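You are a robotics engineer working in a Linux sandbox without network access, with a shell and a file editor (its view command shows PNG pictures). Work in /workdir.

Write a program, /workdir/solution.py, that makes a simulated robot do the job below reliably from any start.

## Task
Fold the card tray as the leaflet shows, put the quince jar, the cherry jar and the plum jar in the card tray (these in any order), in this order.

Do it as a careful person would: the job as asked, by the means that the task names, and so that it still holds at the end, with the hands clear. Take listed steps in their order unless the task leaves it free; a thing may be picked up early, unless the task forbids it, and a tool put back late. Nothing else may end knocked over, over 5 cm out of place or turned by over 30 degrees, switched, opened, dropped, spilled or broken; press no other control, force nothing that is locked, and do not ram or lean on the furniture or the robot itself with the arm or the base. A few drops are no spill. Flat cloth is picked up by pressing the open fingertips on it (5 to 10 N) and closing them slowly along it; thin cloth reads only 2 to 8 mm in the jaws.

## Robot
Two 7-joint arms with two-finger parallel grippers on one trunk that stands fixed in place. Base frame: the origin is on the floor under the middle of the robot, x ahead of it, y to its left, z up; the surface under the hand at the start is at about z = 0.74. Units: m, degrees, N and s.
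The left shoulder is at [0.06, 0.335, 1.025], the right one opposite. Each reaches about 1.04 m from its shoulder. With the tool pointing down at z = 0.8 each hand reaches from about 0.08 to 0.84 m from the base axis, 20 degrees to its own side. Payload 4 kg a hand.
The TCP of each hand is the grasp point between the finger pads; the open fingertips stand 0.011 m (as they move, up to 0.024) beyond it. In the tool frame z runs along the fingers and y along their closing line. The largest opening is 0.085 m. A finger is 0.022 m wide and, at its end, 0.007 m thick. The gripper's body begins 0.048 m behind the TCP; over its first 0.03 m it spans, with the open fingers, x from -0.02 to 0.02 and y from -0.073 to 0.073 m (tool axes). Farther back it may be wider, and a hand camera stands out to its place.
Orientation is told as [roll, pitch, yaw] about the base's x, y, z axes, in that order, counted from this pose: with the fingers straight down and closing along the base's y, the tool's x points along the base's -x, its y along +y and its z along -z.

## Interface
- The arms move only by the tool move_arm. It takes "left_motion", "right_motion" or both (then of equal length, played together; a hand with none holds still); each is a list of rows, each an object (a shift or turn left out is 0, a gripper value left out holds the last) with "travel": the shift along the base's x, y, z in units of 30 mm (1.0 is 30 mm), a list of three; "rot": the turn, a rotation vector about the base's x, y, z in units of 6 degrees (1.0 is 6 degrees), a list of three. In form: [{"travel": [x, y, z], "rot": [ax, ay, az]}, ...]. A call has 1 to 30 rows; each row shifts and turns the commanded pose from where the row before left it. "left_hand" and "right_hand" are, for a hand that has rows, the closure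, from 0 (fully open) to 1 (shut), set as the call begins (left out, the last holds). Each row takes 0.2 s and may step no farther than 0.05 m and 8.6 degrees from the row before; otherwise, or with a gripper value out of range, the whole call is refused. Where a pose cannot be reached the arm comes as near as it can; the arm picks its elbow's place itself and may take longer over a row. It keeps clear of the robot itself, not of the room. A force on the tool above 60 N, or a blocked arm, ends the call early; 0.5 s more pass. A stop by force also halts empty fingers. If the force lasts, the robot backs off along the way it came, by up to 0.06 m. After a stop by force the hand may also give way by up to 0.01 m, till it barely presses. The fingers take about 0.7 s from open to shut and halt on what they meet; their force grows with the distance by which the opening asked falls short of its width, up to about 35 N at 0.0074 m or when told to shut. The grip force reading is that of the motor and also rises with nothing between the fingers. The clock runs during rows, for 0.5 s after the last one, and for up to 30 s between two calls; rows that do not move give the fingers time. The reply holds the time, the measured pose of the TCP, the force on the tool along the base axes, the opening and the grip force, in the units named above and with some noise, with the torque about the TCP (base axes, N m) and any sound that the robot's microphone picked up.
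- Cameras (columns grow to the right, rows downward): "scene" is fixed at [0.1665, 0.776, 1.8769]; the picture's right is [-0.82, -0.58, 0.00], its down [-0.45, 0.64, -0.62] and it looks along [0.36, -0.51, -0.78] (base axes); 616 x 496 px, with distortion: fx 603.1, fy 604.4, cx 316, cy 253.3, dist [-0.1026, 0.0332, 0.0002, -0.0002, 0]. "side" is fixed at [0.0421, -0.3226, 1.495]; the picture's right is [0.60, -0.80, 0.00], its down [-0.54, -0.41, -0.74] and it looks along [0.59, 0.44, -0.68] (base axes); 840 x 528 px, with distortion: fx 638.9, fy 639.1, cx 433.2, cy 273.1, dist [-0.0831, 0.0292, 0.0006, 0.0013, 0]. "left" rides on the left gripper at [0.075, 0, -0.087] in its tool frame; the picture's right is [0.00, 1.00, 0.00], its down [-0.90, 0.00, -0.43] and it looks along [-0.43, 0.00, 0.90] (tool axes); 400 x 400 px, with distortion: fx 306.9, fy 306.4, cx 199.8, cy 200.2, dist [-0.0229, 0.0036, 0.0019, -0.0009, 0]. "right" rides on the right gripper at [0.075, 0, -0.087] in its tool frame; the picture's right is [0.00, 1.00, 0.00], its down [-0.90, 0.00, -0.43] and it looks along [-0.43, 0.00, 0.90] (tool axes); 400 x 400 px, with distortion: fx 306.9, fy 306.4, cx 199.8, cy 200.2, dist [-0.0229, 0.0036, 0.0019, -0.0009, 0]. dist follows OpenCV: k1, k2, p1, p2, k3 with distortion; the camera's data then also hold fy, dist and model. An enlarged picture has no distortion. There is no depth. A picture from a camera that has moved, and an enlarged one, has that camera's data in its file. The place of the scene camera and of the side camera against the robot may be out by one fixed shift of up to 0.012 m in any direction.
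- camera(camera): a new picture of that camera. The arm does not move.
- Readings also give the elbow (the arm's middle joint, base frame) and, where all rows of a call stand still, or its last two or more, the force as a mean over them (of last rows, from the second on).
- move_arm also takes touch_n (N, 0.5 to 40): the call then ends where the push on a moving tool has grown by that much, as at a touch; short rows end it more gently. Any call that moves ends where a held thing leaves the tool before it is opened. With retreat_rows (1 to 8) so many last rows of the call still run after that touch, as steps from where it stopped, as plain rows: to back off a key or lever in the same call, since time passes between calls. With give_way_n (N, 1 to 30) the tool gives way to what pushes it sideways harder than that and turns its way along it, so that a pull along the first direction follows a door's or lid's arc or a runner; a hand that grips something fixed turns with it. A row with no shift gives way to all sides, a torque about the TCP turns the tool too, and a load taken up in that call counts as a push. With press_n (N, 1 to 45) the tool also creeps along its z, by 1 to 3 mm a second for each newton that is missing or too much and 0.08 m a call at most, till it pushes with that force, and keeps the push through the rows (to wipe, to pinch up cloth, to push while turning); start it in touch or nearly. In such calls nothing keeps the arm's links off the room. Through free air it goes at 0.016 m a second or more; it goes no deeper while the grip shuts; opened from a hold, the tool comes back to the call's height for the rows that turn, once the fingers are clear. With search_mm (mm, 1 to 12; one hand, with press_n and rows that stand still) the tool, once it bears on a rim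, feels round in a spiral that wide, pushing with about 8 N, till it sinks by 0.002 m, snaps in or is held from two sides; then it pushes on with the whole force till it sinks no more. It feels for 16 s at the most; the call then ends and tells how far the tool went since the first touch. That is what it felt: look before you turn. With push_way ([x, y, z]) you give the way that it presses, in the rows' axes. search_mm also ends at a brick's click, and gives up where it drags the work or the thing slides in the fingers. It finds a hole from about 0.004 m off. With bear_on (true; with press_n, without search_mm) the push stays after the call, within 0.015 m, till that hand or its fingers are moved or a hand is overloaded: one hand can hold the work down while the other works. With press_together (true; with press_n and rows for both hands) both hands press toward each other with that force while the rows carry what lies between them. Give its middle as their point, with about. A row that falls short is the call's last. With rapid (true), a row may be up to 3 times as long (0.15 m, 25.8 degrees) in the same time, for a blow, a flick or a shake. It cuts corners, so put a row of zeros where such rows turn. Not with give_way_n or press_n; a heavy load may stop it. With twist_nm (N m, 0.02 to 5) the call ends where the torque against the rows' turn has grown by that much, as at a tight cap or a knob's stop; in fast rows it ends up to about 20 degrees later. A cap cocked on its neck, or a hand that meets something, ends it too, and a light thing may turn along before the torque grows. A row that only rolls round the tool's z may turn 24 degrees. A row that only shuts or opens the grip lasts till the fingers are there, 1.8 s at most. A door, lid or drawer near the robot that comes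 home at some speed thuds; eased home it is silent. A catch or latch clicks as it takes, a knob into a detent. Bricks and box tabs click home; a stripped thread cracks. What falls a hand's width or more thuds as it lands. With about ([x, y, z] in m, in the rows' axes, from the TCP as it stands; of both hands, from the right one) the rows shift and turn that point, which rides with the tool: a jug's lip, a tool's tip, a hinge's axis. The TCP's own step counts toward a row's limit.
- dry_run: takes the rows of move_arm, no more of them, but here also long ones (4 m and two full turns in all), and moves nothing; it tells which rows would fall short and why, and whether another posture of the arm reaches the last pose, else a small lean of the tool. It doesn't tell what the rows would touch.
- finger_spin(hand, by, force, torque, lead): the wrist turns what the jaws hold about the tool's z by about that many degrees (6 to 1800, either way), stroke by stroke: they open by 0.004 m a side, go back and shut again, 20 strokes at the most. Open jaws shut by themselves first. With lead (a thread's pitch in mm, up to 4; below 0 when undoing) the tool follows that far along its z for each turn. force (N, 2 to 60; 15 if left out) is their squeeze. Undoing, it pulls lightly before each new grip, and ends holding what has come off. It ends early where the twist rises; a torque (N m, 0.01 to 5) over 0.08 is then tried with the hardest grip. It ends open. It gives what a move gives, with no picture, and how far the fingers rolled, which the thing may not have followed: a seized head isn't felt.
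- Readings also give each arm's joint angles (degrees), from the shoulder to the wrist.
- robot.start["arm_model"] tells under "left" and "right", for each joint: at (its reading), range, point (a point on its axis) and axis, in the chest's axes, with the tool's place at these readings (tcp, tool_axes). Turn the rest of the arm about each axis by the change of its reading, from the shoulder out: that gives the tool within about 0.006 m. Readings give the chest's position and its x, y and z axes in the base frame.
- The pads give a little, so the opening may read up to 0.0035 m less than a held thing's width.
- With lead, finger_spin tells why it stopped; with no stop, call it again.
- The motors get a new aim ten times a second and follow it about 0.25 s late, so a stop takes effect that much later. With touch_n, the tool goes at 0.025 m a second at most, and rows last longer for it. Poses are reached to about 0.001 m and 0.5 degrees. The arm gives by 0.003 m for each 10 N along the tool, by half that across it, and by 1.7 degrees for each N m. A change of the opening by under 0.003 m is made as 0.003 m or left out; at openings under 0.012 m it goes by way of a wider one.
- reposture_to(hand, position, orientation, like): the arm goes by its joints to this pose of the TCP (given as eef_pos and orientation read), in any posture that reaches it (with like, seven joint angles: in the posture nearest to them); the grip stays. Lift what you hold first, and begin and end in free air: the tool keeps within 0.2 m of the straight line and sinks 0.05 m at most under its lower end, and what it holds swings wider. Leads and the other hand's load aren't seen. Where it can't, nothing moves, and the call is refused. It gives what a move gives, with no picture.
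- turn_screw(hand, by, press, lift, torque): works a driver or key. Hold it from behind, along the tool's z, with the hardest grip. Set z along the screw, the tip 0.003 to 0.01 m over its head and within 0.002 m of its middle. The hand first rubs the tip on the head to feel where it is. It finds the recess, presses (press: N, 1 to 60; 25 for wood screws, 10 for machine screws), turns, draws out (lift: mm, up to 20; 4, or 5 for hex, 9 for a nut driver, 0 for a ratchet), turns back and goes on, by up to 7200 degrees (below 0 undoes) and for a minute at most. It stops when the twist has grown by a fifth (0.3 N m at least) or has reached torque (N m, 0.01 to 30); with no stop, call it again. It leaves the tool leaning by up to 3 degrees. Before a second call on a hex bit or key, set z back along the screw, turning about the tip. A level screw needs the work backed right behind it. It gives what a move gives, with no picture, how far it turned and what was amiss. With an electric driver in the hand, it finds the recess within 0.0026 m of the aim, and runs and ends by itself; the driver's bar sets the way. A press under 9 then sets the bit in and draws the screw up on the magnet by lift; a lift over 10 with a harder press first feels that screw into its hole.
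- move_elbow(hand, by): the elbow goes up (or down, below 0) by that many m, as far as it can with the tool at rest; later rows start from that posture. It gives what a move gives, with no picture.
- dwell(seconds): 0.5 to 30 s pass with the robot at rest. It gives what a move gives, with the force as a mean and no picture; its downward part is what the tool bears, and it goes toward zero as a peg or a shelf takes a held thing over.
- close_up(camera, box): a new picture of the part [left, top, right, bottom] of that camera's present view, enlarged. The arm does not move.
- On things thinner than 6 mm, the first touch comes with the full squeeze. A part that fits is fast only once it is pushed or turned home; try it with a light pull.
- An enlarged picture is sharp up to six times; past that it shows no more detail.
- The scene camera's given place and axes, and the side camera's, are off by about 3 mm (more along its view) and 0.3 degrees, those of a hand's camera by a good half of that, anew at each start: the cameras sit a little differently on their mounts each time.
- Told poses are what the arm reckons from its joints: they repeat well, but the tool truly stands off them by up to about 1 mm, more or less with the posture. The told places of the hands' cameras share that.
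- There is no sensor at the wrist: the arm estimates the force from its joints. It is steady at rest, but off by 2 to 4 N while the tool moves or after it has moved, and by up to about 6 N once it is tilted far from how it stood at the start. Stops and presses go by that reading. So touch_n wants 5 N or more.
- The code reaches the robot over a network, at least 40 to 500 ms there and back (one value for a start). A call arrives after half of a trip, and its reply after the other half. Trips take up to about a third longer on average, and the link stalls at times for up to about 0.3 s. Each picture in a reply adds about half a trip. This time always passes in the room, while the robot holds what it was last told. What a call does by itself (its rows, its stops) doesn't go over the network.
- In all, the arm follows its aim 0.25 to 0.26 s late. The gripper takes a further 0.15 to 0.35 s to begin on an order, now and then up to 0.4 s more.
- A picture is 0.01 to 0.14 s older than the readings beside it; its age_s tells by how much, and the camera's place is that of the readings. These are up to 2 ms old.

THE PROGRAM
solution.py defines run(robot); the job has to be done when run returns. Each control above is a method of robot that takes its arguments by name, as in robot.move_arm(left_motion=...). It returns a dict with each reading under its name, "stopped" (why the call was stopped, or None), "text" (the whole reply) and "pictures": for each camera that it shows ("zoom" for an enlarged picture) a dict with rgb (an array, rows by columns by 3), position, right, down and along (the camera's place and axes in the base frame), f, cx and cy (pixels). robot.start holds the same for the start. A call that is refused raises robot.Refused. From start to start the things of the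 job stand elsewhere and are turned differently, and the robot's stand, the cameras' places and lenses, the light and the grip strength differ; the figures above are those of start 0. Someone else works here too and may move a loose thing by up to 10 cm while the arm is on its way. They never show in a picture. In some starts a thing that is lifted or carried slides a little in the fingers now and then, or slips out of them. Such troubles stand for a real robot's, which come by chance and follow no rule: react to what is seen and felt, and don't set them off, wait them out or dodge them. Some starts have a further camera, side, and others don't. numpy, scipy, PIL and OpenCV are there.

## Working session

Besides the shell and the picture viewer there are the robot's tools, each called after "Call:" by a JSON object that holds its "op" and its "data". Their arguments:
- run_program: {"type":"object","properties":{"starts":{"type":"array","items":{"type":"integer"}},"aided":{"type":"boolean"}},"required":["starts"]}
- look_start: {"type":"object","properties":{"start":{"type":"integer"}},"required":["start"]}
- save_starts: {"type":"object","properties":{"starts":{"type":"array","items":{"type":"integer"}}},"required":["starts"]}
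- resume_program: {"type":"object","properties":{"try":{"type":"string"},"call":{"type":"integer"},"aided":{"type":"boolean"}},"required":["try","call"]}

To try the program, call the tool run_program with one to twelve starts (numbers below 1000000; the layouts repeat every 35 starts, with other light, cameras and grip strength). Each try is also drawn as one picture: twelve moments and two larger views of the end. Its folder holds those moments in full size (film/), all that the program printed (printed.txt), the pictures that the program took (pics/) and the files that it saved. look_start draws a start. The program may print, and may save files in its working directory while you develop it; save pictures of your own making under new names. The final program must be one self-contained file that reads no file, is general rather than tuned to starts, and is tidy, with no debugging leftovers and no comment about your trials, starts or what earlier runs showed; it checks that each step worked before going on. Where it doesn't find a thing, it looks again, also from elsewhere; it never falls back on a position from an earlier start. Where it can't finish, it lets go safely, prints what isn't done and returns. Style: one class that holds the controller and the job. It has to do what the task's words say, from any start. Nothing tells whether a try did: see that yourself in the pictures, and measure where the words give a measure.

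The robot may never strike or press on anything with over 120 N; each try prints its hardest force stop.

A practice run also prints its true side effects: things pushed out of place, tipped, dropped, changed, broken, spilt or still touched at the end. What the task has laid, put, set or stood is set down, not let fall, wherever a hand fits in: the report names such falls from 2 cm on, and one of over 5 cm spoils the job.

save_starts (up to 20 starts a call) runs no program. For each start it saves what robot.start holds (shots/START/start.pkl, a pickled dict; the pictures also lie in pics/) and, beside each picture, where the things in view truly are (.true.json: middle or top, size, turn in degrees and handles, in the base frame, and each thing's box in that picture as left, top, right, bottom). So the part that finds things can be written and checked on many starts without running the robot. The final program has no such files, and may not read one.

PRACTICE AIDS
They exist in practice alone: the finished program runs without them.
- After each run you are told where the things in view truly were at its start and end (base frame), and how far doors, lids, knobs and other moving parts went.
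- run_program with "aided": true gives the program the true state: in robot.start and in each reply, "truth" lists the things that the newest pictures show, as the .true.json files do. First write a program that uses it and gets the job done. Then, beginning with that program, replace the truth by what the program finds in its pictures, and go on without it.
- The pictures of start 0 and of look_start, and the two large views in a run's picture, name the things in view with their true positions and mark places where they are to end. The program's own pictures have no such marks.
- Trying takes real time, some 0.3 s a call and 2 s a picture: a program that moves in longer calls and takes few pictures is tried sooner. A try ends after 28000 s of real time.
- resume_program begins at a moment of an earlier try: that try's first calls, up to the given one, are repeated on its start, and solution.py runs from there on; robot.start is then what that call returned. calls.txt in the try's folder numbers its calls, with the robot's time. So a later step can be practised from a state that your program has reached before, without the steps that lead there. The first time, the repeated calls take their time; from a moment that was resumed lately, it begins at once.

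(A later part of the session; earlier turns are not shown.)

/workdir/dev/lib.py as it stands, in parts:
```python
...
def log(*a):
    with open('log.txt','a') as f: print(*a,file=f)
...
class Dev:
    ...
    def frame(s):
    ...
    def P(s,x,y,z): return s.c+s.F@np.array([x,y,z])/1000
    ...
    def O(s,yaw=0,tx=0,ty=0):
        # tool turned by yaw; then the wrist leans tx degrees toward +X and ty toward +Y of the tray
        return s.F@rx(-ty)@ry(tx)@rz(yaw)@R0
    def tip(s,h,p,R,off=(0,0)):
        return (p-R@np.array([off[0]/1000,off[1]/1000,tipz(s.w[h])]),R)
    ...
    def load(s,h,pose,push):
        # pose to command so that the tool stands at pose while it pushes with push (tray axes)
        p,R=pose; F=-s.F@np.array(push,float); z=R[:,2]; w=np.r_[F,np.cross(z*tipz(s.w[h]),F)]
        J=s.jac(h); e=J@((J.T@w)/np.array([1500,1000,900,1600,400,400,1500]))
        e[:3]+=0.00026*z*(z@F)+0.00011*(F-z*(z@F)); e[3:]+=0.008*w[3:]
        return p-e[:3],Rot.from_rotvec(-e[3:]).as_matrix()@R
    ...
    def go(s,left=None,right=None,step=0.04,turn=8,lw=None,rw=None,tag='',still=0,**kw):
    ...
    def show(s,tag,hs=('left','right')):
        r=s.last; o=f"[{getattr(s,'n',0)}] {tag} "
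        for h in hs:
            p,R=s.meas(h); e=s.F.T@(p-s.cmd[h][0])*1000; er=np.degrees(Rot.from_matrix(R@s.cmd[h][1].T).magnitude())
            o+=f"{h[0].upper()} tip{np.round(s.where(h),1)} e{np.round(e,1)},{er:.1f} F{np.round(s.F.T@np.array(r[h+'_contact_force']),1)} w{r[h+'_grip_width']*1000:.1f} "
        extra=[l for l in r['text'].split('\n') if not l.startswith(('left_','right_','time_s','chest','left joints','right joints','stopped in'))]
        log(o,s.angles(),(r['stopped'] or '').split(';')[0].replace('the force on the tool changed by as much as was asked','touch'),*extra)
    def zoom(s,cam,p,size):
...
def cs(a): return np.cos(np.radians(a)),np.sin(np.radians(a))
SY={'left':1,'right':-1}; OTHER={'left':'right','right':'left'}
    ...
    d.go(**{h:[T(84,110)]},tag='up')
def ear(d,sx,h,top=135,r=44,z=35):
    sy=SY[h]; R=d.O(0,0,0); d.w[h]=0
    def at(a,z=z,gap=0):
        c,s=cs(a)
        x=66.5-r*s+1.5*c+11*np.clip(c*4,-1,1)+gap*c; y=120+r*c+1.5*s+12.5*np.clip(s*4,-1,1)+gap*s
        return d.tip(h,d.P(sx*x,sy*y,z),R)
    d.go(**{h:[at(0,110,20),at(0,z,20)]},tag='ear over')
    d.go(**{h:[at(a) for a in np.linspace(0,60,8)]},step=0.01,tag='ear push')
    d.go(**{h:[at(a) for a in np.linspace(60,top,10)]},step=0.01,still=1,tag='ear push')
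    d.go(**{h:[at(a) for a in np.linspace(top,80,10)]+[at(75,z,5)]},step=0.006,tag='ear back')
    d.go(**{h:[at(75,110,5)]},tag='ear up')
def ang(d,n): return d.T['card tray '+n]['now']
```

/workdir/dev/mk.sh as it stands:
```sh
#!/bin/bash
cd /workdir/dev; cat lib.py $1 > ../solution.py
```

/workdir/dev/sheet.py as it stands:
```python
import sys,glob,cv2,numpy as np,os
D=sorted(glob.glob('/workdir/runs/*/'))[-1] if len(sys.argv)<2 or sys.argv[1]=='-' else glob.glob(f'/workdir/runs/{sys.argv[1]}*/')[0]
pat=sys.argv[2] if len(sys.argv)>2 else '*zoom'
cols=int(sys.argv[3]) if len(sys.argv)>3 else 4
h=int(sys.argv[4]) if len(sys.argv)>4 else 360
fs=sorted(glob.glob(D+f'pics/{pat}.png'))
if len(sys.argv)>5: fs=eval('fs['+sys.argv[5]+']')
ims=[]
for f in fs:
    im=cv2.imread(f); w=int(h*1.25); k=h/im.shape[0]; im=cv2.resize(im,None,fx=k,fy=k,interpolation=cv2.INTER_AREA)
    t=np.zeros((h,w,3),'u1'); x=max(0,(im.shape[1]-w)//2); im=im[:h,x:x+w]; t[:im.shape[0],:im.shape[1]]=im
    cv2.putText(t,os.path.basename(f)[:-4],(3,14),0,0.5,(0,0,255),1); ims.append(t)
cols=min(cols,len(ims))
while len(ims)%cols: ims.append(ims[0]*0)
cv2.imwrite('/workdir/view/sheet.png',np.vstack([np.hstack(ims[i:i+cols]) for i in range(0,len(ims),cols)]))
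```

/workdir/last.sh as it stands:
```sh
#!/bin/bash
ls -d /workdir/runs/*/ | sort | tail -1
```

```bash
cd /workdir; cat > lg.sh <<'EOF'
#!/bin/bash
D=${2:+$(ls -d /workdir/runs/$2*/)}; D=${D:-$(/workdir/last.sh)}
sed -E 's/w0\.0//g; s/ e\[[^]]*\],[0-9.]+//g; s/ +/ /g; s/\[ /[/g' ${D}log.txt | cut -c1-200 | sed -n "${1:-1,\$}p"
EOF
chmod +x lg.sh; ./lg.sh
```

```text
[0.498 0.08 0.74 ] -8.339976065723533
[1] hold over L tip[100.5 25.8 14.4] F[-1.4 0.5 3.7] |[0 0 1] a0 t0 
[2] hold L tip[99.3 25.8 2.6] F[0.3 -2. 31.8] |[0 0 2] a0 t0 
[3] lever over R tip[-148.5 -19.9 10.1] F[2. 1. -0.1] |[0 0 2] a0 t0 
[4] table R tip[-146. -20.1 -0.3] F[-1.7 -1.7 2.6] |[0 0 2] a0 t0 
[5] preload L tip[99.3 25.8 2.6] F[5.6 -3. 30. ] R tip[-140.6 -20.8 0. ] F[-11. -0.9 2.8] |[0 0 2] a0 t0 
[6] arc R tip[-133.7 -21. 50. ] F[-9.7 -1.5 0.5] FW=5.2 BW=13.0 LOW=1.6 ROW=1.3 |[2 0 17] a0 t13 
[7] arc R tip[-75.5 -21.4 146. ] F[-8.7 -0.8 6. ] FW=6.6 BW=45.7 LOW=3.0 ROW=2.1 |[21 0 50] a0 t46 
[8] arc back R tip[-128.1 -21.2 67.4] F[-10. -1.4 3.9] FW=2.0 BW=19.5 LOW=2.9 ROW=2.7 |[4 1 24] a0 t20 
[9] off L tip[99.7 26.1 2.8] F[0.2 -0.9 17.6] R tip[-143. -19.5 68.7] F[1.8 -1.4 -0.6] FW=1.3 BW=15.9 LOW=2.9 ROW=2.8 |[3 0 20] a0 t16 
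[10] up R tip[-161.3 -20.2 130.6] F[0.6 -1.1 -1.5] FW=1.3 BW=15.9 LOW=2.9 ROW=2.8 |[3 0 20] a0 t16 
[11] rock L tip[100.5 25.8 34.7] F[-0.8 0.2 2.4] FW=1.2 BW=15.6 LOW=0.7 ROW=0.7 |[1 0 1] a-1 t0 
[12] L tip[0.1 100.2 150.4] F[-0.2 -0.2 3.5] R tip[-0.3 -140.2 149.7] F[0.3 -0.5 0.1] FW=1.2? BW=15.6 LOW=0.7 ROW=0.7 |[1 0 1] a-1 t0 
[13] hold over L tip[-99.4 24.9 13.4] F[-0.2 1.8 2.7] FW=1.2 BW=15.6 LOW=0.7 ROW=0.7 |[0 0 1] a-0 t0 
[14] hold L tip[-99.4 25.8 2.7] F[1.1 1.3 29. ] BW=15.6 LOW=0.7 ROW=0.7 |[0 0 2] a-0 t0 
[15] lever over R tip[145.1 -20.4 10.4] F[1.3 0.2 -0.6] BW=15.6 LOW=0.7 ROW=0.7 |[0 0 2] a-0 t0 
[16] preload L tip[-99.6 25.8 2.7] F[-1.5 1.5 29.3] R tip[137.7 -19.9 7.7] F[7.5 -0.1 2.4] BW=16.5 LOW=0.7 ROW=0.7 |[0 0 1] a-0 t0 
[17] arc R tip[123.4 -19.8 54. ] F[4.3 -0.3 -1.5] FW=9.8 BW=31.0 LOW=1.4 ROW=1.1 |[-1 0 13] a-0 t10 
[18] arc R tip[57.5 -20.1 141.3] F[5.4 -0.3 0. ] FW=41.4 BW=36.2 LOW=1.6 ROW=1.3 |[-17 0 46] a-0 t42 
[19] arc back R tip[115.8 -18.5 72.5] F[3.8 1.4 1.7] FW=17.3 BW=27.9 LOW=2.4 ROW=2.1 |[-3 1 21] a-0 t17 
[20] off L tip[-99.6 25.9 3.2] F[0.6 1.7 16.6] R tip[132.2 -19. 71.7] F[-1. 0. 0.4] FW=14.4 BW=20.4 LOW=2.4 ROW=2.2 |[-2 0 18] a-0 t14 
[21] up R tip[159.7 -19.9 129.8] F[0.8 0.3 -0.6] FW=14.4 BW=20.4 LOW=2.4 ROW=2.2 |[-2 0 18] a-0 t14 
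[22] rock L tip[-98.8 25.5 34.4] F[0.1 1.6 1.5] FW=14.0 BW=20.3 LOW=0.7 ROW=0.7 |[-1 1 1] a-0 t0 
[23] L tip[0.5 24.9 99.3] F[-0.3 1.5 2.7] R tip[149.1 -60.2 149.9] F[1.2 0.1 -1.1] FW=14.0 BW=20.3 LOW=0.7 ROW=0.7 |[-1 1 1] a-0 t0 
[24] hold over L tip[0.5 25.3 13. ] F[-1. 1.5 1.9] FW=14.0 BW=20.3 LOW=0.7 ROW=0.7 |[0 0 1] a0 t0 
[25] hold L tip[1. 26.1 2.6] F[2.1 -0.5 31.2] FW=14.0 BW=20.3 LOW=0.7 ROW=0.7 |[0 0 1] a0 t0 
[26] wall over R tip[146.5 -19.7 8.6] F[0.9 0.1 -0.9] FW=14.0 BW=20.3 LOW=0.7 ROW=0.7 |[0 0 1] a0 t0 
[27] push R tip[109.4 -19.1 41.4] F[6.5 0.6 -0.6] FW=14.0 BW=60.6 LOW=0.7 ROW=0.7 |[0 0 1] a0 t0 
[28] push R tip[43.5 -19.5 37. ] F[6.1 -0.9 3.1] FW=14.0 BW=134.9 LBE=-1.1 RBE=-1.1 |[0 0 1] a0 t0 
[29] back R tip[90.5 -19.5 51.3] F[0.7 1.1 -0.2] FW=14.0 BW=79.2 LBE=-1.4 RBE=-1.4 |[0 0 1] a0 t0 
[30] up R tip[94. -19.4 109.7] F[1.4 0.7 -0.8] FW=14.0 BW=70.8 LBE=-1.4 RBE=-1.4 |[0 0 1] a0 t0 
[31] R tip[-1.4 -118.1 129.8] F[1.6 0.7 -0.1] FW=14.0 BW=70.8 LBE=-1.4 RBE=-1.4 |[0 0 1] a0 t0 
[32] wall over R tip[-147.7 -19.3 3.4] F[0.8 0.2 1. ] FW=14.0 BW=70.8 LBE=-1.4 RBE=-1.4 |[0 0 1] a0 t0 
[33] push R tip[-111.7 -19.3 42.4] F[-6.5 -1.6 1. ] FW=58.0 BW=70.8 LBE=-1.4 RBE=-1.4 |[0 0 1] a0 t0 
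[34] push R tip[-42.9 -18.4 37.8] F[-3.6 2.1 4.6] FW=135.1 BW=70.8 LFE=-1.6 LBE=-1.4 RFE=-1.6 RBE=-1.4 |[0 0 1] a0 t0 
[35] back R tip[-90.9 -19. 51.8] F[0.7 -0.5 -0.5] FW=79.2 BW=70.7 LFE=-1.4 LBE=-1.4 RFE=-1.4 RBE=-1.4 |[0 0 1] a0 t0 
[36] up R tip[-95. -19.1 109.4] F[0.6 -0.3 -0.1] FW=76.2 BW=70.7 LFE=-1.4 LBE=-1.4 RFE=-1.4 RBE=-1.4 |[0 0 1] a0 t0 
[37] R tip[-95.2 -160.1 109.3] F[0.8 0.1 0.6] FW=76.2 BW=70.7 LFE=-1.4 LBE=-1.4 RFE=-1.4 RBE=-1.4? |[0 0 1] a0 t0 
[38] ear over R tip[-99.4 -163.2 33.9] F[0.1 -0.7 0.8] FW=76.2 BW=70.7 LFE=-1.4 LBE=-1.4 RFE=-1.4 RBE=-1.4 |[0 0 1] a0 t0 
[39] ear push R tip[-40.2 -155.7 33.9] F[0.2 -1.7 0.6] FW=88.1 BW=70.7 LFE=-1.4 LBE=-1.4 RFE=58.4 RBE=-1.4 |[0 0 1] a0 t0 
[40] ear push R tip[-23.8 -101.8 34. ] F[1.6 -1.4 0.3] FW=76.7 BW=70.7 LFE=-1.4 LBE=-1.4 RFE=126.4 RBE=-1.4 |[0 0 1] a0 t0 
[41] ear back R tip[-37. -149.2 34. ] F[1.6 0.3 0. ] FW=73.2 BW=70.7 LFE=-1.3 LBE=-1.4 RFE=74.2 RBE=-1.4 |[0 0 1] a0 t0 
[42] ear up R tip[-37.1 -149.4 109.8] F[0.4 0.2 0. ] FW=73.2 BW=70.7 LFE=-1.3 LBE=-1.4 RFE=65.8 RBE=-1.4 |[0 0 1] a0 t0 
[43] ear over R tip[98.7 -163.2 34. ] F[1.4 -0.1 1.2] FW=73.2 BW=70.8 LFE=-1.3 LBE=-1.4 RFE=65.7 RBE=0.8 |[0 0 1] a0 t0 
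[44] ear push R tip[39.6 -155.2 34.1] F[1.9 -1.2 -0.1] FW=73.2 BW=85.5 LFE=-1.3 LBE=-1.4 RFE=65.7 RBE=61.4 |[0 0 1] a0 t0 
[45] ear push R tip[22.7 -101.6 34.1] F[0.4 -0.4 -0.6] FW=73.2 BW=72.6 LFE=-1.3 LBE=-1.4 RFE=65.7 RBE=124.1 |[0 0 1] a0 t0 
[46] ear back R tip[36.3 -149.5 34.6] F[0.6 1.8 -0.3] FW=73.2 BW=67.9 LFE=-1.3 LBE=-1.4 RFE=65.7 RBE=75.5 |[0 0 1] a0 t0 
[47] ear up R tip[36.3 -149.2 109.4] F[0.2 0. -0.2] FW=73.2 BW=67.9 LFE=-1.3 LBE=-1.4 RFE=65.7 RBE=63.9 |[0 0 1] a0 t0 
[49] both L tip[0.6 26.3 2.6] F[1.6 -0.3 31.6] R tip[36.3 -149.2 109.4] F[0.2 0. -0.2] FW=73.2 BW=67.9 LFE=-1.3 LBE=-1.4 RFE=65.7 RBE=63.9 |[0 0 1] a0 t0 
```

```bash
cd /workdir; cat > dev/e15.py <<'EOF'
def repush(d,sx,h,Y,top,wait,th0=60):
    R=d.O(0,0,0); d.w[h]=0
    T=lambda x,z: d.tip(h,d.P(sx*(x+11),Y,z),R)
    def push(a,f=1):
        c,s=cs(a)
        if a<90: return d.load(h,T(66.5+63.5*c+1.5*s,63.5*s-13),(-sx*f*0.39/(0.0635*s+0.02*c),0,0))
        return d.load(h,T(66.5+50*c+1.5*s,1.5+50*s),(-sx*7*s*f,0,7*c*f))
    d.go(**{h:[T(105,110),T(105,45)]},tag='over')
    d.go(**{h:[push(a) for a in np.linspace(th0,top,12)]},step=0.01,tag='push')
    for i in range(3):
        d.last=d.r.dwell(seconds=wait/3); d.show('dwell',[h])
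    d.go(**{h:[push(a,(a-85)/(top-85)) for a in np.linspace(top,85,9)]+[T(80,52),T(100,52)]},step=0.008,tag='back')
    d.go(**{h:[T(105,110)]},tag='up')
def run(robot):
    d=Dev(robot); d.frame(); log(d.c,d.a)
    d.go(right=d.tip('right',d.P(110,-60,130),d.O()))
    repush(d,1,'right',-20,133,1.5)
    repush(d,1,'right',-20,133,1.5)
    repush(d,1,'right',-20,133,15)
    d.go(right=d.tip('right',d.P(0,-120,130),d.O()))
    repush(d,-1,'right',-20,128,30)
    d.last=d.r.dwell(seconds=30); d.go(right=d.tip('right',d.P(-100,-60,130),d.O()))
EOF
dev/mk.sh e15.py; tail -3 runs/018_start20/calls.txt
```

```text
47 115.1 s move_arm
48 115.2 s close_up
49 115.5 s close_up
```

Call:
{"op": "resume_program", "data": {"try": "018_start20", "call": 47, "aided": true}}

```text
start 20: the program ran to its end; ended at 245 s after 32 calls; force stops 0; side effects: harvest is still touched; picture: runs/019_start20/film.png
truly, at the start (base frame, m): card tray middle [0.498, 0.08, 0.741], turned -98.0 degrees; quince jar middle [0.54, 0.473, 0.776], turned -148.0 degrees; card tray inside top [0.502, 0.08, 0.743], turned -98.0 degrees; cherry jar middle [0.515, -0.421, 0.776], turned -160.0 degrees; plum jar middle [0.5, -0.311, 0.776], turned -101.0 degrees; card tray front wall middle [0.401, 0.095, 0.741], turned to 0.0 degrees (shut 90.0, open 0.0); card tray left front ear middle [0.424, 0.243, 0.741], turned to 0.0 degrees (shut 90.0, open 0.0); card tray left outer wall middle [0.52, 0.234, 0.741], turned to 0.0 degrees (shut 90.0, open 0.0); card tray right inner wall middle [0.465, -0.141, 0.741], turned to 0.0 degrees (shut 90.0, open 0.0); card tray left wall top middle [0.525, 0.268, 0.741], turned to 0.0 degrees (shut 90.0, open 0.0); card tray right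 wall top middle [0.47, -0.108, 0.741], turned to 0.0 degrees (shut 90.0, open 0.0); card tray back wall middle [0.595, 0.066, 0.741], turned to 0.0 degrees (shut 90.0, open 0.0); card tray left inner wall middle [0.53, 0.302, 0.741], turned to 0.0 degrees (shut 90.0, open 0.0); card tray left back ear middle [0.615, 0.215, 0.741], turned to 0.0 degrees (shut 90.0, open 0.0); card tray right outer wall middle [0.475, -0.073, 0.741], turned to 0.0 degrees (shut 90.0, open 0.0); card tray right front ear middle [0.38, -0.054, 0.741], turned to 0.0 degrees (shut 90.0, open 0.0)
truly, at the end (base frame, m): card tray middle [0.514, 0.083, 0.741], turned -93.0 degrees; quince jar middle [0.54, 0.473, 0.776], turned -148.0 degrees; card tray inside top [0.518, 0.083, 0.743], turned -93.0 degrees; cherry jar middle [0.515, -0.421, 0.776], turned -160.0 degrees; plum jar middle [0.5, -0.311, 0.776], turned -101.0 degrees; card tray front wall middle [0.44, 0.087, 0.772], turned to 76.4 degrees (shut 90.0, open 0.0); card tray back wall middle [0.591, 0.079, 0.771], turned to 70.4 degrees (shut 90.0, open 0.0); card tray left outer wall middle [0.523, 0.238, 0.742], turned to 0.1 degrees (shut 90.0, open 0.0); card tray left front ear middle [0.448, 0.237, 0.771], turned to -1.3 degrees (shut 90.0, open 0.0); card tray left back ear middle [0.6, 0.228, 0.77], turned to -1.3 degrees (shut 90.0, open 0.0); card tray left wall top middle [0.525, 0.272, 0.742], turned to -0.0 degrees (shut 90.0, open 0.0); card tray right front ear middle [0.46, -0.047, 0.777], turned to 64.7 degrees (shut 90.0, open 0.0); card tray right back ear middle [0.558, -0.053, 0.779], turned to 62.9 degrees (shut 90.0, open 0.0); card tray left inner wall middle [0.527, 0.307, 0.742], turned to -0.0 degrees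 (shut 90.0, open 0.0); card tray right outer wall middle [0.506, -0.072, 0.742], turned to 0.0 degrees (shut 90.0, open 0.0); card tray right wall top middle [0.504, -0.107, 0.742], turned to 0.3 degrees (shut 90.0, open 0.0)
truly, parts that move: card tray front wall turns from 90 (shut) to 0 (open) degrees: 0 at the start, 0 to 135.1 on the way, 76.4 at the end; card tray left front ear turns from 90 (shut) to 0 (open) degrees: 0 at the start, -1.6 to 0.1 on the way, -1.3 at the end; card tray left outer wall turns from 90 (shut) to 0 (open) degrees: 0 at the start, 0 to 3 on the way, 0.1 at the end; card tray right inner wall turns from 90 (shut) to 0 (open) degrees: 0 at the start, 0 to 0 on the way, -0 at the end; card tray left wall top turns from 90 (shut) to 0 (open) degrees: 0 at the start, 0 to 0 on the way, -0 at the end; card tray right wall top turns from 90 (shut) to 0 (open) degrees: 0 at the start, 0 to 0.3 on the way, 0.3 at the end; card tray back wall turns from 90 (shut) to 0 (open) degrees: 0 at the start, 0 to 134.9 on the way, 70.4 at the end; card tray left inner wall turns from 90 (shut) to 0 (open) degrees: 0 at the start, 0 to 0 on the way, -0 at the end
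```

```bash
cd /workdir; ./lg.sh | sed -E 's/[LR][FB]E=[-0-9.?]+ //g'
```

```text
[0.498 0.081 0.74 ] -9.0
[1] R tip[109.8 -59.8 129.1] F[0.5 -0.8 -0.1] FW=73.2 BW=67.9 |[0 0 1] a0 t0 
[2] over R tip[116.6 -19.7 44.3] F[1. 0.5 0.9] FW=73.2 BW=67.9 |[0 0 1] a0 t0 
[3] push R tip[63.7 -23.5 48.8] F[28.2 -1.8 16.4] FW=73.2 BW=92.4 |[-12 -1 1] a-3 t0 
[3] dwell R tip[63.6 -23.5 48.8] F[28.1 -1.8 16.2] FW=73.2 BW=92.4 |[-12 -1 1] a-3 t0 
[3] dwell R tip[63.6 -23.5 48.8] F[27.9 -1.9 16.3] FW=73.2 BW=92.4 |[-12 -1 1] a-3 t0 
[3] dwell R tip[63.5 -23.5 48.8] F[28. -2.1 16.3] FW=73.2 BW=92.4 |[-12 -1 1] a-3 t0 
[4] back R tip[110.5 -20. 51. ] F[0.9 -0.4 0. ] FW=73.2 BW=70.9 |[-12 -1 1] a-4 t0 
[5] up R tip[115.7 -19.4 110. ] F[1.3 -0.5 -1.1] FW=73.2 BW=70.9 |[-12 -1 1] a-4 t0 
[6] over R tip[116.8 -20.5 44.1] F[1.3 0.4 2.7] FW=73.2 BW=70.9 |[-12 -1 1] a-4 t0 
[7] push R tip[62.2 -20.3 48. ] F[25.9 1.3 13.5] FW=73.2 BW=92.4 |[-13 -1 1] a-4 t0 
[7] dwell R tip[62.1 -20.3 48. ] F[26.3 1.5 13.6] FW=73.2 BW=92.4 |[-13 -1 1] a-4 t0 
[7] dwell R tip[62. -20.4 48. ] F[26.2 1.4 13.7] FW=73.2 BW=92.4 |[-13 -1 1] a-4 t0 
[7] dwell R tip[62. -20.4 48. ] F[26.1 1.4 13.6] FW=73.2 BW=92.4 |[-13 -1 1] a-4 t0 
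[8] back R tip[111. -19.8 51.1] F[-0.2 -1.1 0.1] FW=73.2 BW=70.9 |[-14 -1 1] a-4 t0 
[9] up R tip[116.1 -19.6 109. ] F[1.4 -0.1 0.3] FW=73.2 BW=70.9 |[-13 -1 1] a-4 t0 
[10] over R tip[116.4 -19.5 44.9] F[1.1 -0. 0.8] FW=73.2 BW=70.9 |[-13 -1 1] a-4 t0 
[11] push R tip[62.2 -19. 47.8] F[26.1 3.3 13.5] FW=73.2 BW=92.4 |[-13 -1 1] a-4 t0 
[11] dwell R tip[61.4 -19.3 47.5] F[25.7 3.4 13.1] FW=73.2 BW=92.4 |[-13 -1 1] a-4 t0 
[11] dwell R tip[61.2 -19.5 47.5] F[25.3 3. 13.1] FW=73.2 BW=92.4 |[-13 -1 1] a-4 t0 
[11] dwell R tip[60.8 -19.6 47.5] F[25. 2.7 13.1] FW=73.2 BW=92.4 |[-13 -1 1] a-4 t0 
[12] back R tip[110.3 -19.6 51.4] F[0.6 -0.9 -1.3] FW=73.2 BW=70.9 |[-15 -1 1] a-5 t0 
[13] up R tip[114.9 -18.7 108.6] F[1.8 0.1 0.2] FW=73.2 BW=70.9 |[-15 -1 1] a-5 t0 
[14] R tip[-0.3 -118.7 128.2] F[1.6 0.2 -0.5] FW=73.2 BW=70.9 |[-15 -1 1] a-5 t0 
[15] over R tip[-115.8 -19.6 44.5] F[0.2 0.4 0.2] FW=73.2 BW=70.9 |[-14 -1 1] a-5 t0 
[16] push R tip[-57.6 -20.7 42.3] F[-21.1 -5.5 11.3] FW=92.3 BW=70.4 |[17 5 1] a6 t0 
[16] dwell R tip[-57.4 -20.6 42.1] F[-20.9 -5.3 9.9] FW=92.3 BW=70.4 |[17 5 1] a6 t0 
[16] dwell R tip[-57.3 -20.5 42.1] F[-20.6 -5.3 9.8] FW=92.3 BW=70.4 |[17 5 1] a6 t0 
[16] dwell R tip[-57.2 -20.4 42. ] F[-20.4 -5.2 9.6] FW=92.3 BW=70.4 |[17 5 1] a6 t0 
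[17] back R tip[-110.5 -19.8 50.4] F[0.8 -1. -1. ] FW=76.4 BW=70.4 |[16 5 1] a6 t0 
[18] up R tip[-115.9 -20.2 109.2] F[1.4 -0.6 -0.9] FW=76.4 BW=70.4 |[16 5 1] a6 t0 
[19] R tip[-99.6 -60.2 129.3] F[1.2 0.2 -0.5] FW=76.4 BW=70.4 |[15 4 1] a6 t0 
```

Call:
{"op": "resume_program", "data": {"try": "018_start20", "call": 37, "aided": true}}

```text
start 20: the program ran to its end; ended at 222 s after 32 calls; force stops 0; side effects: harvest is still touched; picture: runs/020_start20/film.png
truly, at the start (base frame, m): card tray middle [0.498, 0.08, 0.741], turned -98.0 degrees; quince jar middle [0.54, 0.473, 0.776], turned -148.0 degrees; card tray inside top [0.502, 0.08, 0.743], turned -98.0 degrees; cherry jar middle [0.515, -0.421, 0.776], turned -160.0 degrees; plum jar middle [0.5, -0.311, 0.776], turned -101.0 degrees; card tray front wall middle [0.401, 0.095, 0.741], turned to 0.0 degrees (shut 90.0, open 0.0); card tray left front ear middle [0.424, 0.243, 0.741], turned to 0.0 degrees (shut 90.0, open 0.0); card tray left outer wall middle [0.52, 0.234, 0.741], turned to 0.0 degrees (shut 90.0, open 0.0); card tray right inner wall middle [0.465, -0.141, 0.741], turned to 0.0 degrees (shut 90.0, open 0.0); card tray left wall top middle [0.525, 0.268, 0.741], turned to 0.0 degrees (shut 90.0, open 0.0); card tray right wall top middle [0.47, -0.108, 0.741], turned to 0.0 degrees (shut 90.0, open 0.0); card tray back wall middle [0.595, 0.066, 0.741], turned to 0.0 degrees (shut 90.0, open 0.0); card tray left inner wall middle [0.53, 0.302, 0.741], turned to 0.0 degrees (shut 90.0, open 0.0); card tray left back ear middle [0.615, 0.215, 0.741], turned to 0.0 degrees (shut 90.0, open 0.0); card tray right outer wall middle [0.475, -0.073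, 0.741], turned to 0.0 degrees (shut 90.0, open 0.0); card tray right front ear middle [0.38, -0.054, 0.741], turned to 0.0 degrees (shut 90.0, open 0.0)
truly, at the end (base frame, m): card tray middle [0.497, 0.081, 0.741], turned -99.0 degrees; quince jar middle [0.54, 0.473, 0.776], turned -148.0 degrees; card tray inside top [0.501, 0.08, 0.743], turned -99.0 degrees; cherry jar middle [0.515, -0.421, 0.776], turned -160.0 degrees; plum jar middle [0.5, -0.311, 0.776], turned -101.0 degrees; card tray back wall middle [0.568, 0.07, 0.773], turned to 81.1 degrees (shut 90.0, open 0.0); card tray front wall middle [0.425, 0.092, 0.772], turned to 77.9 degrees (shut 90.0, open 0.0); card tray left outer wall middle [0.521, 0.234, 0.741], turned to 0.0 degrees (shut 90.0, open 0.0); card tray left back ear middle [0.591, 0.218, 0.771], turned to -1.1 degrees (shut 90.0, open 0.0); card tray left front ear middle [0.447, 0.24, 0.771], turned to -1.3 degrees (shut 90.0, open 0.0); card tray left wall top middle [0.526, 0.269, 0.741], turned to -0.0 degrees (shut 90.0, open 0.0); card tray right front ear middle [0.402, -0.056, 0.771], turned to -1.3 degrees (shut 90.0, open 0.0); card tray left inner wall middle [0.531, 0.303, 0.741], turned to -0.0 degrees (shut 90.0, open 0.0); card tray right outer wall middle [0.474, -0.072, 0.742], turned to 0.0 degrees (shut 90.0, open 0.0); card tray right back ear middle [0.546, -0.078, 0.771], turned to -1.1 degrees (shut 90.0, open 0.0); card tray right wall top middle [0.469, -0.107, 0.742], turned to -0.0 degrees (shut 90.0, open 0.0)
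truly, parts that move: card tray front wall turns from 90 (shut) to 0 (open) degrees: 0 at the start, 0 to 135.1 on the way, 77.9 at the end; card tray left front ear turns from 90 (shut) to 0 (open) degrees: 0 at the start, -1.6 to 0.1 on the way, -1.3 at the end; card tray left outer wall turns from 90 (shut) to 0 (open) degrees: 0 at the start, 0 to 3 on the way, 0 at the end; card tray right inner wall turns from 90 (shut) to 0 (open) degrees: 0 at the start, 0 to 0 on the way, -0 at the end; card tray left wall top turns from 90 (shut) to 0 (open) degrees: 0 at the start, 0 to 0 on the way, -0 at the end; card tray right wall top turns from 90 (shut) to 0 (open) degrees: 0 at the start, 0 to 0 on the way, -0 at the end; card tray back wall turns from 90 (shut) to 0 (open) degrees: 0 at the start, 0 to 136.5 on the way, 81.1 at the end; card tray left inner wall turns from 90 (shut) to 0 (open) degrees: 0 at the start, 0 to 0 on the way, -0 at the end
```

```bash
cd /workdir; ./lg.sh | sed -E 's/[LR][FB]E=[-0-9.?]+ //g' | grep -v "up\|over"
```

```text
[0.498 0.081 0.74 ] -8.633419827363767
[1] R tip[110.1 -59.3 130.8] F[0.9 -1. 0.6] FW=76.2 BW=70.7 |[0 0 1] a-0 t0 
[3] push R tip[42.5 -18.1 37.5] F[5.8 1.8 4.3] FW=76.2 BW=135.4 |[0 0 1] a-0 t0 
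[3] dwell R tip[42.4 -18.1 37.4] F[5.8 1.7 4.3] FW=76.2 BW=135.4 |[0 0 1] a-0 t0 
[3] dwell R tip[42.3 -18.1 37.3] F[5.8 1.7 4.2] FW=76.2 BW=135.4 |[0 0 1] a-0 t0 
[3] dwell R tip[42.3 -18.1 37.3] F[5.7 1.8 4.2] FW=76.2 BW=135.4 |[0 0 1] a-0 t0 
[4] back R tip[111.5 -19.4 53. ] F[-0.1 -0.3 1.4] FW=76.2 BW=78.5 |[0 0 1] a-0 t0 
[7] push R tip[42.5 -18.2 37.1] F[6.9 1.3 4. ] FW=76.2 BW=135.5 |[0 0 1] a-0 t0 
[7] dwell R tip[42.2 -18.2 36.9] F[6.8 1.4 4. ] FW=76.2 BW=135.5 |[0 0 1] a-0 t0 
[7] dwell R tip[42.2 -18.2 36.8] F[6.7 1.4 4.1] FW=76.2 BW=135.5 |[0 0 1] a-0 t0 
[7] dwell R tip[42.2 -18.2 36.8] F[6.8 1.4 4. ] FW=76.2 BW=135.5 |[0 0 1] a-0 t0 
[8] back R tip[111.3 -19.8 52.2] F[-0.5 -1. -0.1] FW=76.2 BW=80.2 |[0 0 1] a-0 t0 
[11] push R tip[42.5 -18.8 36.3] F[6.2 2.5 4.7] FW=76.2 BW=135.9 |[0 0 1] a-0 t0 
[11] dwell R tip[42.2 -18.8 36. ] F[5.9 2.3 4.8] FW=76.2 BW=135.9 |[0 0 1] a-0 t0 
[11] dwell R tip[42.1 -18.8 36. ] F[5.8 2.3 4.9] FW=76.2 BW=135.9 |[0 0 1] a-0 t0 
[11] dwell R tip[42.1 -18.9 36. ] F[5.8 2.3 4.9] FW=76.2 BW=135.9 |[0 0 1] a-0 t0 
[12] back R tip[111.1 -20.4 52. ] F[1.5 0.4 -0.3] FW=76.2 BW=81.2 |[-1 0 1] a-0 t0 
[14] R tip[0. -119.1 129.9] F[2.6 0.8 0.8] FW=76.2 BW=81.2 |[-1 0 1] a-0 t0 
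[16] push R tip[-44.4 -19.9 39.6] F[-3.2 1.5 1.9] FW=132.8 BW=81.2 |[-1 0 1] a-0 t0 
[16] dwell R tip[-44.3 -20. 39.6] F[-3.1 1.6 1.7] FW=132.8 BW=81.2 |[-1 0 1] a-0 t0 
[16] dwell R tip[-44.3 -20. 39.7] F[-3.1 1.5 1.7] FW=132.8 BW=81.2 |[-1 0 1] a-0 t0 
[16] dwell R tip[-44.3 -20. 39.7] F[-2.9 1.4 1.7] FW=132.8 BW=81.2 |[-1 0 1] a-0 t0 
[17] back R tip[-110.7 -19. 51.7] F[1.8 -0.3 -0.6] FW=77.9 BW=81.2 |[-1 0 1] a-0 t0 
[19] R tip[-100. -60.2 130.3] F[0.7 0.1 0.4] FW=77.9 BW=81.1 |[-1 0 1] a-0 t0 
```

```bash
cd /workdir; python3 - <<'EOF'
lib=open('dev/lib.py').read()
lib=lib.replace("step=0.01,still=1,tag='ear push')","step=0.01,still=18,tag='ear push')").replace("def ear(d,sx,h,top=135","def ear(d,sx,h,top=142")
s=open('dev/e15.py').read()
lib+=s[:s.index('def run')]
open('dev/lib.py','w').write(lib)
EOF
cat > dev/e16.py <<'EOF'
def run(robot):
    d=Dev(robot); d.frame(); log(d.c,d.a)
    d.go(right=d.tip('right',d.P(110,-60,130),d.O()))
    repush(d,1,'right',-20,133,3)
    d.go(right=d.tip('right',d.P(95,-160,110),d.O()))
    ear(d,1,'right'); ear(d,-1,'right')
    d.zoom('scene',d.P(0,-120,40),0.3); d.zoom('side',d.P(0,-120,40),0.3)
    d.go(right=d.tip('right',d.P(0,-200,150),d.O()))
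    d.r.camera(camera='right')
    d.show('both')
EOF
dev/mk.sh e16.py
```

```text
(no output)
```

Call:
{"op": "resume_program", "data": {"try": "018_start20", "call": 37, "aided": true}}

```text
start 20: the program ran to its end; ended at 144 s after 25 calls; force stops 0; side effects: harvest is still touched; picture: runs/021_start20/film.png
truly, at the start (base frame, m): card tray middle [0.498, 0.08, 0.741], turned -98.0 degrees; quince jar middle [0.54, 0.473, 0.776], turned -148.0 degrees; card tray inside top [0.502, 0.08, 0.743], turned -98.0 degrees; cherry jar middle [0.515, -0.421, 0.776], turned -160.0 degrees; plum jar middle [0.5, -0.311, 0.776], turned -101.0 degrees; card tray front wall middle [0.401, 0.095, 0.741], turned to 0.0 degrees (shut 90.0, open 0.0); card tray left front ear middle [0.424, 0.243, 0.741], turned to 0.0 degrees (shut 90.0, open 0.0); card tray left outer wall middle [0.52, 0.234, 0.741], turned to 0.0 degrees (shut 90.0, open 0.0); card tray right inner wall middle [0.465, -0.141, 0.741], turned to 0.0 degrees (shut 90.0, open 0.0); card tray left wall top middle [0.525, 0.268, 0.741], turned to 0.0 degrees (shut 90.0, open 0.0); card tray right wall top middle [0.47, -0.108, 0.741], turned to 0.0 degrees (shut 90.0, open 0.0); card tray back wall middle [0.595, 0.066, 0.741], turned to 0.0 degrees (shut 90.0, open 0.0); card tray left inner wall middle [0.53, 0.302, 0.741], turned to 0.0 degrees (shut 90.0, open 0.0); card tray left back ear middle [0.615, 0.215, 0.741], turned to 0.0 degrees (shut 90.0, open 0.0); card tray right outer wall middle [0.475, -0.073, 0.741], turned to 0.0 degrees (shut 90.0, open 0.0); card tray right front ear middle [0.38, -0.054, 0.741], turned to 0.0 degrees (shut 90.0, open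 0.0)
truly, at the end (base frame, m): card tray middle [0.498, 0.081, 0.741], turned -99.0 degrees; quince jar middle [0.54, 0.473, 0.776], turned -148.0 degrees; card tray inside top [0.501, 0.08, 0.743], turned -99.0 degrees; cherry jar middle [0.515, -0.421, 0.776], turned -160.0 degrees; plum jar middle [0.5, -0.311, 0.776], turned -101.0 degrees; card tray back wall middle [0.57, 0.07, 0.772], turned to 77.0 degrees (shut 90.0, open 0.0); card tray front wall middle [0.423, 0.092, 0.772], turned to 73.8 degrees (shut 90.0, open 0.0); card tray left outer wall middle [0.521, 0.234, 0.742], turned to 0.0 degrees (shut 90.0, open 0.0); card tray left back ear middle [0.593, 0.218, 0.771], turned to -1.3 degrees (shut 90.0, open 0.0); card tray left front ear middle [0.445, 0.24, 0.77], turned to -1.3 degrees (shut 90.0, open 0.0); card tray left wall top middle [0.526, 0.269, 0.742], turned to -0.0 degrees (shut 90.0, open 0.0); card tray right front ear middle [0.432, -0.039, 0.779], turned to 74.2 degrees (shut 90.0, open 0.0); card tray right back ear middle [0.523, -0.052, 0.777], turned to 74.9 degrees (shut 90.0, open 0.0); card tray right wall top middle [0.469, -0.107, 0.742], turned to -0.0 degrees (shut 90.0, open 0.0); card tray right inner wall middle [0.464, -0.141, 0.742], turned to -0.0 degrees (shut 90.0, open 0.0); card tray right outer wall middle [0.474, -0.072, 0.742], turned to 0.0 degrees (shut 90.0, open 0.0)
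truly, parts that move: card tray front wall turns from 90 (shut) to 0 (open) degrees: 0 at the start, 0 to 88 on the way, 73.8 at the end; card tray left front ear turns from 90 (shut) to 0 (open) degrees: 0 at the start, -1.4 to 0 on the way, -1.3 at the end; card tray left outer wall turns from 90 (shut) to 0 (open) degrees: 0 at the start, 0 to 0 on the way, 0 at the end; card tray right inner wall turns from 90 (shut) to 0 (open) degrees: 0 at the start, 0 to 0 on the way, -0 at the end; card tray left wall top turns from 90 (shut) to 0 (open) degrees: 0 at the start, 0 to 0 on the way, -0 at the end; card tray right wall top turns from 90 (shut) to 0 (open) degrees: 0 at the start, 0 to 0 on the way, -0 at the end; card tray back wall turns from 90 (shut) to 0 (open) degrees: 0 at the start, 0 to 135.4 on the way, 77 at the end; card tray left inner wall turns from 90 (shut) to 0 (open) degrees: 0 at the start, 0 to 0 on the way, -0 at the end
```

```bash
cd /workdir; ./lg.sh | grep -v "over\|dwell"; tail -2 $(./last.sh)calls.txt; python3 dev/sheet.py - '0*' 3 420 '-3:'
```

```text
[0.498 0.081 0.74 ] -8.633419827363767
[1] R tip[110.1 -59.3 130.8] F[0.9 -1. 0.6] FW=76.2 BW=70.7 LFE=-1.4 LBE=-1.4 RFE=-1.4 RBE=-1.4 |[0 0 1] a-0 t0 
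[3] push R tip[42.6 -18.4 37.5] F[4.9 0.6 4.2] FW=76.2 BW=135.3 LFE=-1.4 LBE=-1.8 RFE=-1.4 RBE=-1.8 |[0 0 1] a-0 t0 
[4] back R tip[110.8 -19.2 53.2] F[-0. 0.1 -0.6] FW=76.2 BW=79.1 LFE=-1.3 LBE=-1.3 RFE=-1.3 RBE=-1.3 |[0 0 1] a-0 t0 
[5] up R tip[116. -18.9 110.9] F[0.4 1. 0.1] FW=76.2 BW=79.1 LFE=-1.3 LBE=-1.3 RFE=-1.3 RBE=-1.3 |[0 0 1] a-0 t0 
[6] R tip[94.9 -158. 110. ] F[0.4 -0.4 -0.7] FW=76.2 BW=79.1 LFE=-1.3 LBE=-1.3 RFE=-1.3? RBE=-1.3 |[0 0 1] a-0 t0 
[8] ear push R tip[40.2 -155.4 35.2] F[2.3 -0.7 -0.5] FW=76.2 BW=89.1 LFE=-1.3 LBE=-1.3 RFE=-1.3 RBE=58.1 |[0 0 1] a-0 t0 
[9] ear push R tip[27. -98.6 35.6] F[0. -1.5 -0.2] FW=76.2 BW=78.5 LFE=-1.3 LBE=-1.3 RFE=-1.3 RBE=131.8 |[0 0 1] a-0 t0 
[10] ear back R tip[36.6 -149.5 35.3] F[0.8 0.8 0. ] FW=76.2 BW=77.0 LFE=-1.3 LBE=-1.3 RFE=-1.3 RBE=74.9 |[0 0 1] a-0 t0 
[11] ear up R tip[36.4 -150.2 111.6] F[0.3 0.3 -0.4] FW=76.2 BW=77.0 LFE=-1.3 LBE=-1.3 RFE=-1.3 RBE=74.9 |[0 0 1] a-0 t0 
[13] ear push R tip[-40.6 -155.2 36. ] F[-0. -1.1 1.1] FW=88.0 BW=77.0 LFE=-1.3 LBE=-1.3 RFE=59.7 RBE=74.9 |[0 0 1] a-0 t0 
[14] ear push R tip[-27.5 -97.9 35.4] F[1.8 -1.6 1. ] FW=75.9 BW=77.0 LFE=-1.3 LBE=-1.3 RFE=130.7 RBE=74.9 |[0 0 1] a-0 t0 
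[15] ear back R tip[-37. -148.9 35.5] F[1.3 -0.9 0.5] FW=73.8 BW=77.0 LFE=-1.3 LBE=-1.3 RFE=74.7 RBE=74.9 |[0 0 1] a-0 t0 
[16] ear up R tip[-36.9 -148.9 111.1] F[1.1 -0.2 -0.2] FW=73.8 BW=77.0 LFE=-1.3 LBE=-1.3 RFE=74.2 RBE=74.9 |[0 0 1] a-0 t0 
[21] R tip[-0.3 -199.5 150.8] F[1.2 -0. -0.7] FW=73.8 BW=77.0 LFE=-1.3 LBE=-1.3 RFE=74.2 RBE=74.9 |[0 0 1] a-0 t0 
[21] both L tip[0.6 26.2 2.8] F[1.4 -0.1 31.7] R tip[-0.3 -199.5 150.8] F[1.2 -0. -0.7] FW=73.8 BW=77.0 LFE=-1.3 LBE=-1.3 RFE=74.2 RBE=74.9 |[0 0 1] a-0 t0 
61 143.8 s move_arm
62 143.9 s camera
```

View /workdir/view/sheet.png

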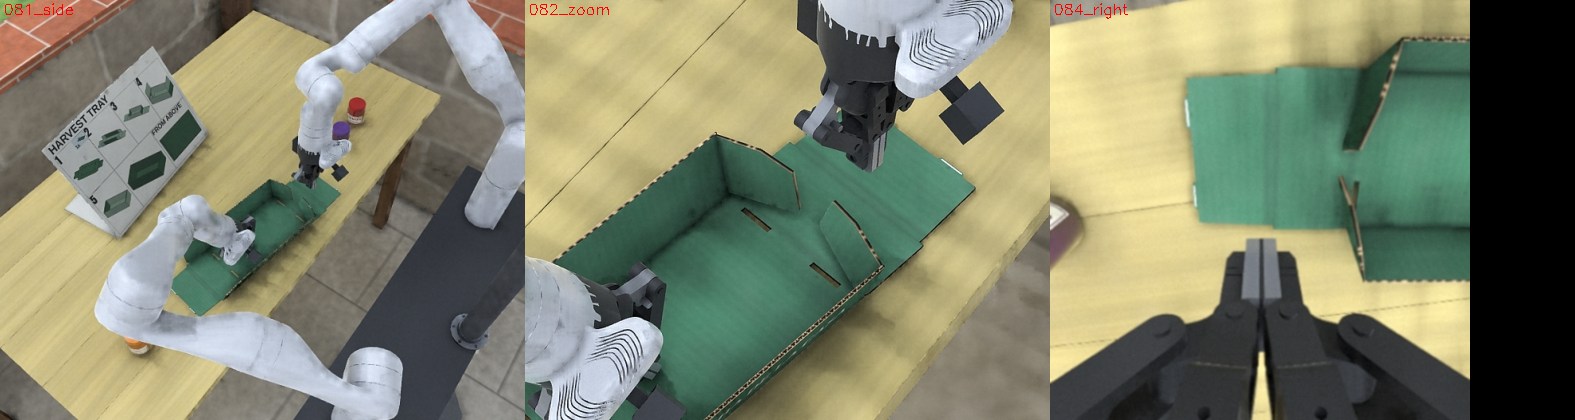

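```bash
cd /workdir; cat >> dev/lib.py <<'EOF'
def flaplift(d,h,X=34,N=8,top=55):
    sy=SY[h]; R=d.O(); d.w[h]=0
    T=lambda u,z: d.tip(h,d.P(X,sy*(u+7),z),R)
    d.go(**{h:[T(265,60),T(265,10)],h[0]+'w':0},tag='flap over')
    d.go(**{h:d.load(h,T(261,0),(0,0,-3))},step=0.004,tag='table')
    def arc(a,n=N,dn=0,gap=0):
        c,s=cs(a); t=1.7*min(1,a/20); L=133.2+gap-1.5*min(1,a/20)
        return d.load(h,T(123.3+L*c,L*s),(0,sy*(-n*c-t*s),-n*s+t*c-dn))
    d.go(**{h:arc(0,N,3)},step=0.004,tag='preload')
    d.go(**{h:[arc(a) for a in np.linspace(0,15,9)]},step=0.006,tag='arc')
    d.go(**{h:[arc(a) for a in np.linspace(15,top,10)]},step=0.012,still=15,tag='arc')
    d.go(**{h:[arc(a) for a in np.linspace(top,30,6)]+[arc(30,0,0,15)]},step=0.012,tag='back')
EOF
cat > dev/e17.py <<'EOF'
def run(robot):
    d=Dev(robot); d.frame(); log(d.c,d.a); h='right'; sy=-1
    flaplift(d,h)
    R=d.O(); w=0.046; d.w[h]=w
    # u of the inner finger's back at its tip
    B=lambda u,z: d.tip(h,d.P(0,sy*(u+7+w*500),z),R)
    th=ang(d,'right outer wall')
    c,s=cs(th)
    d.go(right=B(123+134*c+20,134*s-16),rw=w,still=3,tag='again')
    def up(a):
        c,s=cs(a); return B(123.3+134*c+5.5,1.4+134*s-18)
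    d.go(right=[up(a) for a in np.linspace(th,60,6)],step=0.012,tag='up')
    d.go(right=[up(a) for a in np.linspace(60,80,4)],step=0.012,tag='up')
    d.go(right=[up(a) for a in np.linspace(80,95,4)],step=0.012,tag='up')
    d.zoom('side',d.P(0,-120,60),0.3)
    def over(b,r=46):
        c,s=cs(b); return B(122-r*s+1.4*c,64.5+r*c+1.4*s+2*s)
    for b0,b1 in[(20,40),(40,60),(60,75),(75,90)]:
        d.go(right=[over(b) for b in np.linspace(b0,b1,3)],step=0.01,tag=f'over {b1}')
    d.zoom('side',d.P(0,-120,60),0.3)
    d.show('both')
EOF
dev/mk.sh e17.py
```

```text
(no output)
```

Call:
{"op": "resume_program", "data": {"try": "021_start20", "call": 61, "aided": true}}

```text
start 20: the program ran to its end; ended at 174 s after 17 calls; force stops 0; side effects: harvest is still touched; picture: runs/022_start20/film.png
truly, at the start (base frame, m): card tray middle [0.498, 0.08, 0.741], turned -98.0 degrees; quince jar middle [0.54, 0.473, 0.776], turned -148.0 degrees; card tray inside top [0.502, 0.08, 0.743], turned -98.0 degrees; cherry jar middle [0.515, -0.421, 0.776], turned -160.0 degrees; plum jar middle [0.5, -0.311, 0.776], turned -101.0 degrees; card tray front wall middle [0.401, 0.095, 0.741], turned to 0.0 degrees (shut 90.0, open 0.0); card tray left front ear middle [0.424, 0.243, 0.741], turned to 0.0 degrees (shut 90.0, open 0.0); card tray left outer wall middle [0.52, 0.234, 0.741], turned to 0.0 degrees (shut 90.0, open 0.0); card tray right inner wall middle [0.465, -0.141, 0.741], turned to 0.0 degrees (shut 90.0, open 0.0); card tray left wall top middle [0.525, 0.268, 0.741], turned to 0.0 degrees (shut 90.0, open 0.0); card tray right wall top middle [0.47, -0.108, 0.741], turned to 0.0 degrees (shut 90.0, open 0.0); card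 tray back wall middle [0.595, 0.066, 0.741], turned to 0.0 degrees (shut 90.0, open 0.0); card tray left inner wall middle [0.53, 0.302, 0.741], turned to 0.0 degrees (shut 90.0, open 0.0); card tray left back ear middle [0.615, 0.215, 0.741], turned to 0.0 degrees (shut 90.0, open 0.0); card tray right outer wall middle [0.475, -0.073, 0.741], turned to 0.0 degrees (shut 90.0, open 0.0); card tray right front ear middle [0.38, -0.054, 0.741], turned to 0.0 degrees (shut 90.0, open 0.0)
truly, at the end (base frame, m): card tray middle [0.497, 0.081, 0.741], turned -99.0 degrees; quince jar middle [0.54, 0.473, 0.776], turned -148.0 degrees; card tray inside top [0.501, 0.081, 0.743], turned -99.0 degrees; cherry jar middle [0.515, -0.421, 0.776], turned -160.0 degrees; plum jar middle [0.5, -0.311, 0.776], turned -101.0 degrees; card tray right front ear middle [0.431, -0.038, 0.779], turned to 74.2 degrees (shut 90.0, open 0.0); card tray right back ear middle [0.523, -0.052, 0.777], turned to 74.8 degrees (shut 90.0, open 0.0); card tray back wall middle [0.57, 0.07, 0.772], turned to 77.0 degrees (shut 90.0, open 0.0); card tray front wall middle [0.423, 0.092, 0.772], turned to 73.7 degrees (shut 90.0, open 0.0); card tray right outer wall middle [0.474, -0.072, 0.742], turned to 0.7 degrees (shut 90.0, open 0.0); card tray left outer wall middle [0.52, 0.234, 0.742], turned to 0.0 degrees (shut 90.0, open 0.0); card tray right wall top middle [0.469, -0.107, 0.742], turned to 0.6 degrees (shut 90.0, open 0.0); card tray left back ear middle [0.593, 0.218, 0.771], turned to -1.3 degrees (shut 90.0, open 0.0); card tray left front ear middle [0.445, 0.241, 0.77], turned to -1.3 degrees (shut 90.0, open 0.0); card tray right inner wall middle [0.464, -0.14, 0.743],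 turned to -0.0 degrees (shut 90.0, open 0.0); card tray left wall top middle [0.526, 0.269, 0.742], turned to -0.0 degrees (shut 90.0, open 0.0)
truly, parts that move: card tray front wall turns from 90 (shut) to 0 (open) degrees: 0 at the start, 0 to 88 on the way, 73.7 at the end; card tray left front ear turns from 90 (shut) to 0 (open) degrees: 0 at the start, -1.4 to 0 on the way, -1.3 at the end; card tray left outer wall turns from 90 (shut) to 0 (open) degrees: 0 at the start, 0 to 0 on the way, 0 at the end; card tray right inner wall turns from 90 (shut) to 0 (open) degrees: 0 at the start, 0 to 11.2 on the way, -0 at the end; card tray left wall top turns from 90 (shut) to 0 (open) degrees: 0 at the start, 0 to 0 on the way, -0 at the end; card tray right wall top turns from 90 (shut) to 0 (open) degrees: 0 at the start, 0 to 11.5 on the way, 0.6 at the end; card tray back wall turns from 90 (shut) to 0 (open) degrees: 0 at the start, 0 to 135.4 on the way, 77 at the end; card tray left inner wall turns from 90 (shut) to 0 (open) degrees: 0 at the start, 0 to 0 on the way, -0 at the end
```

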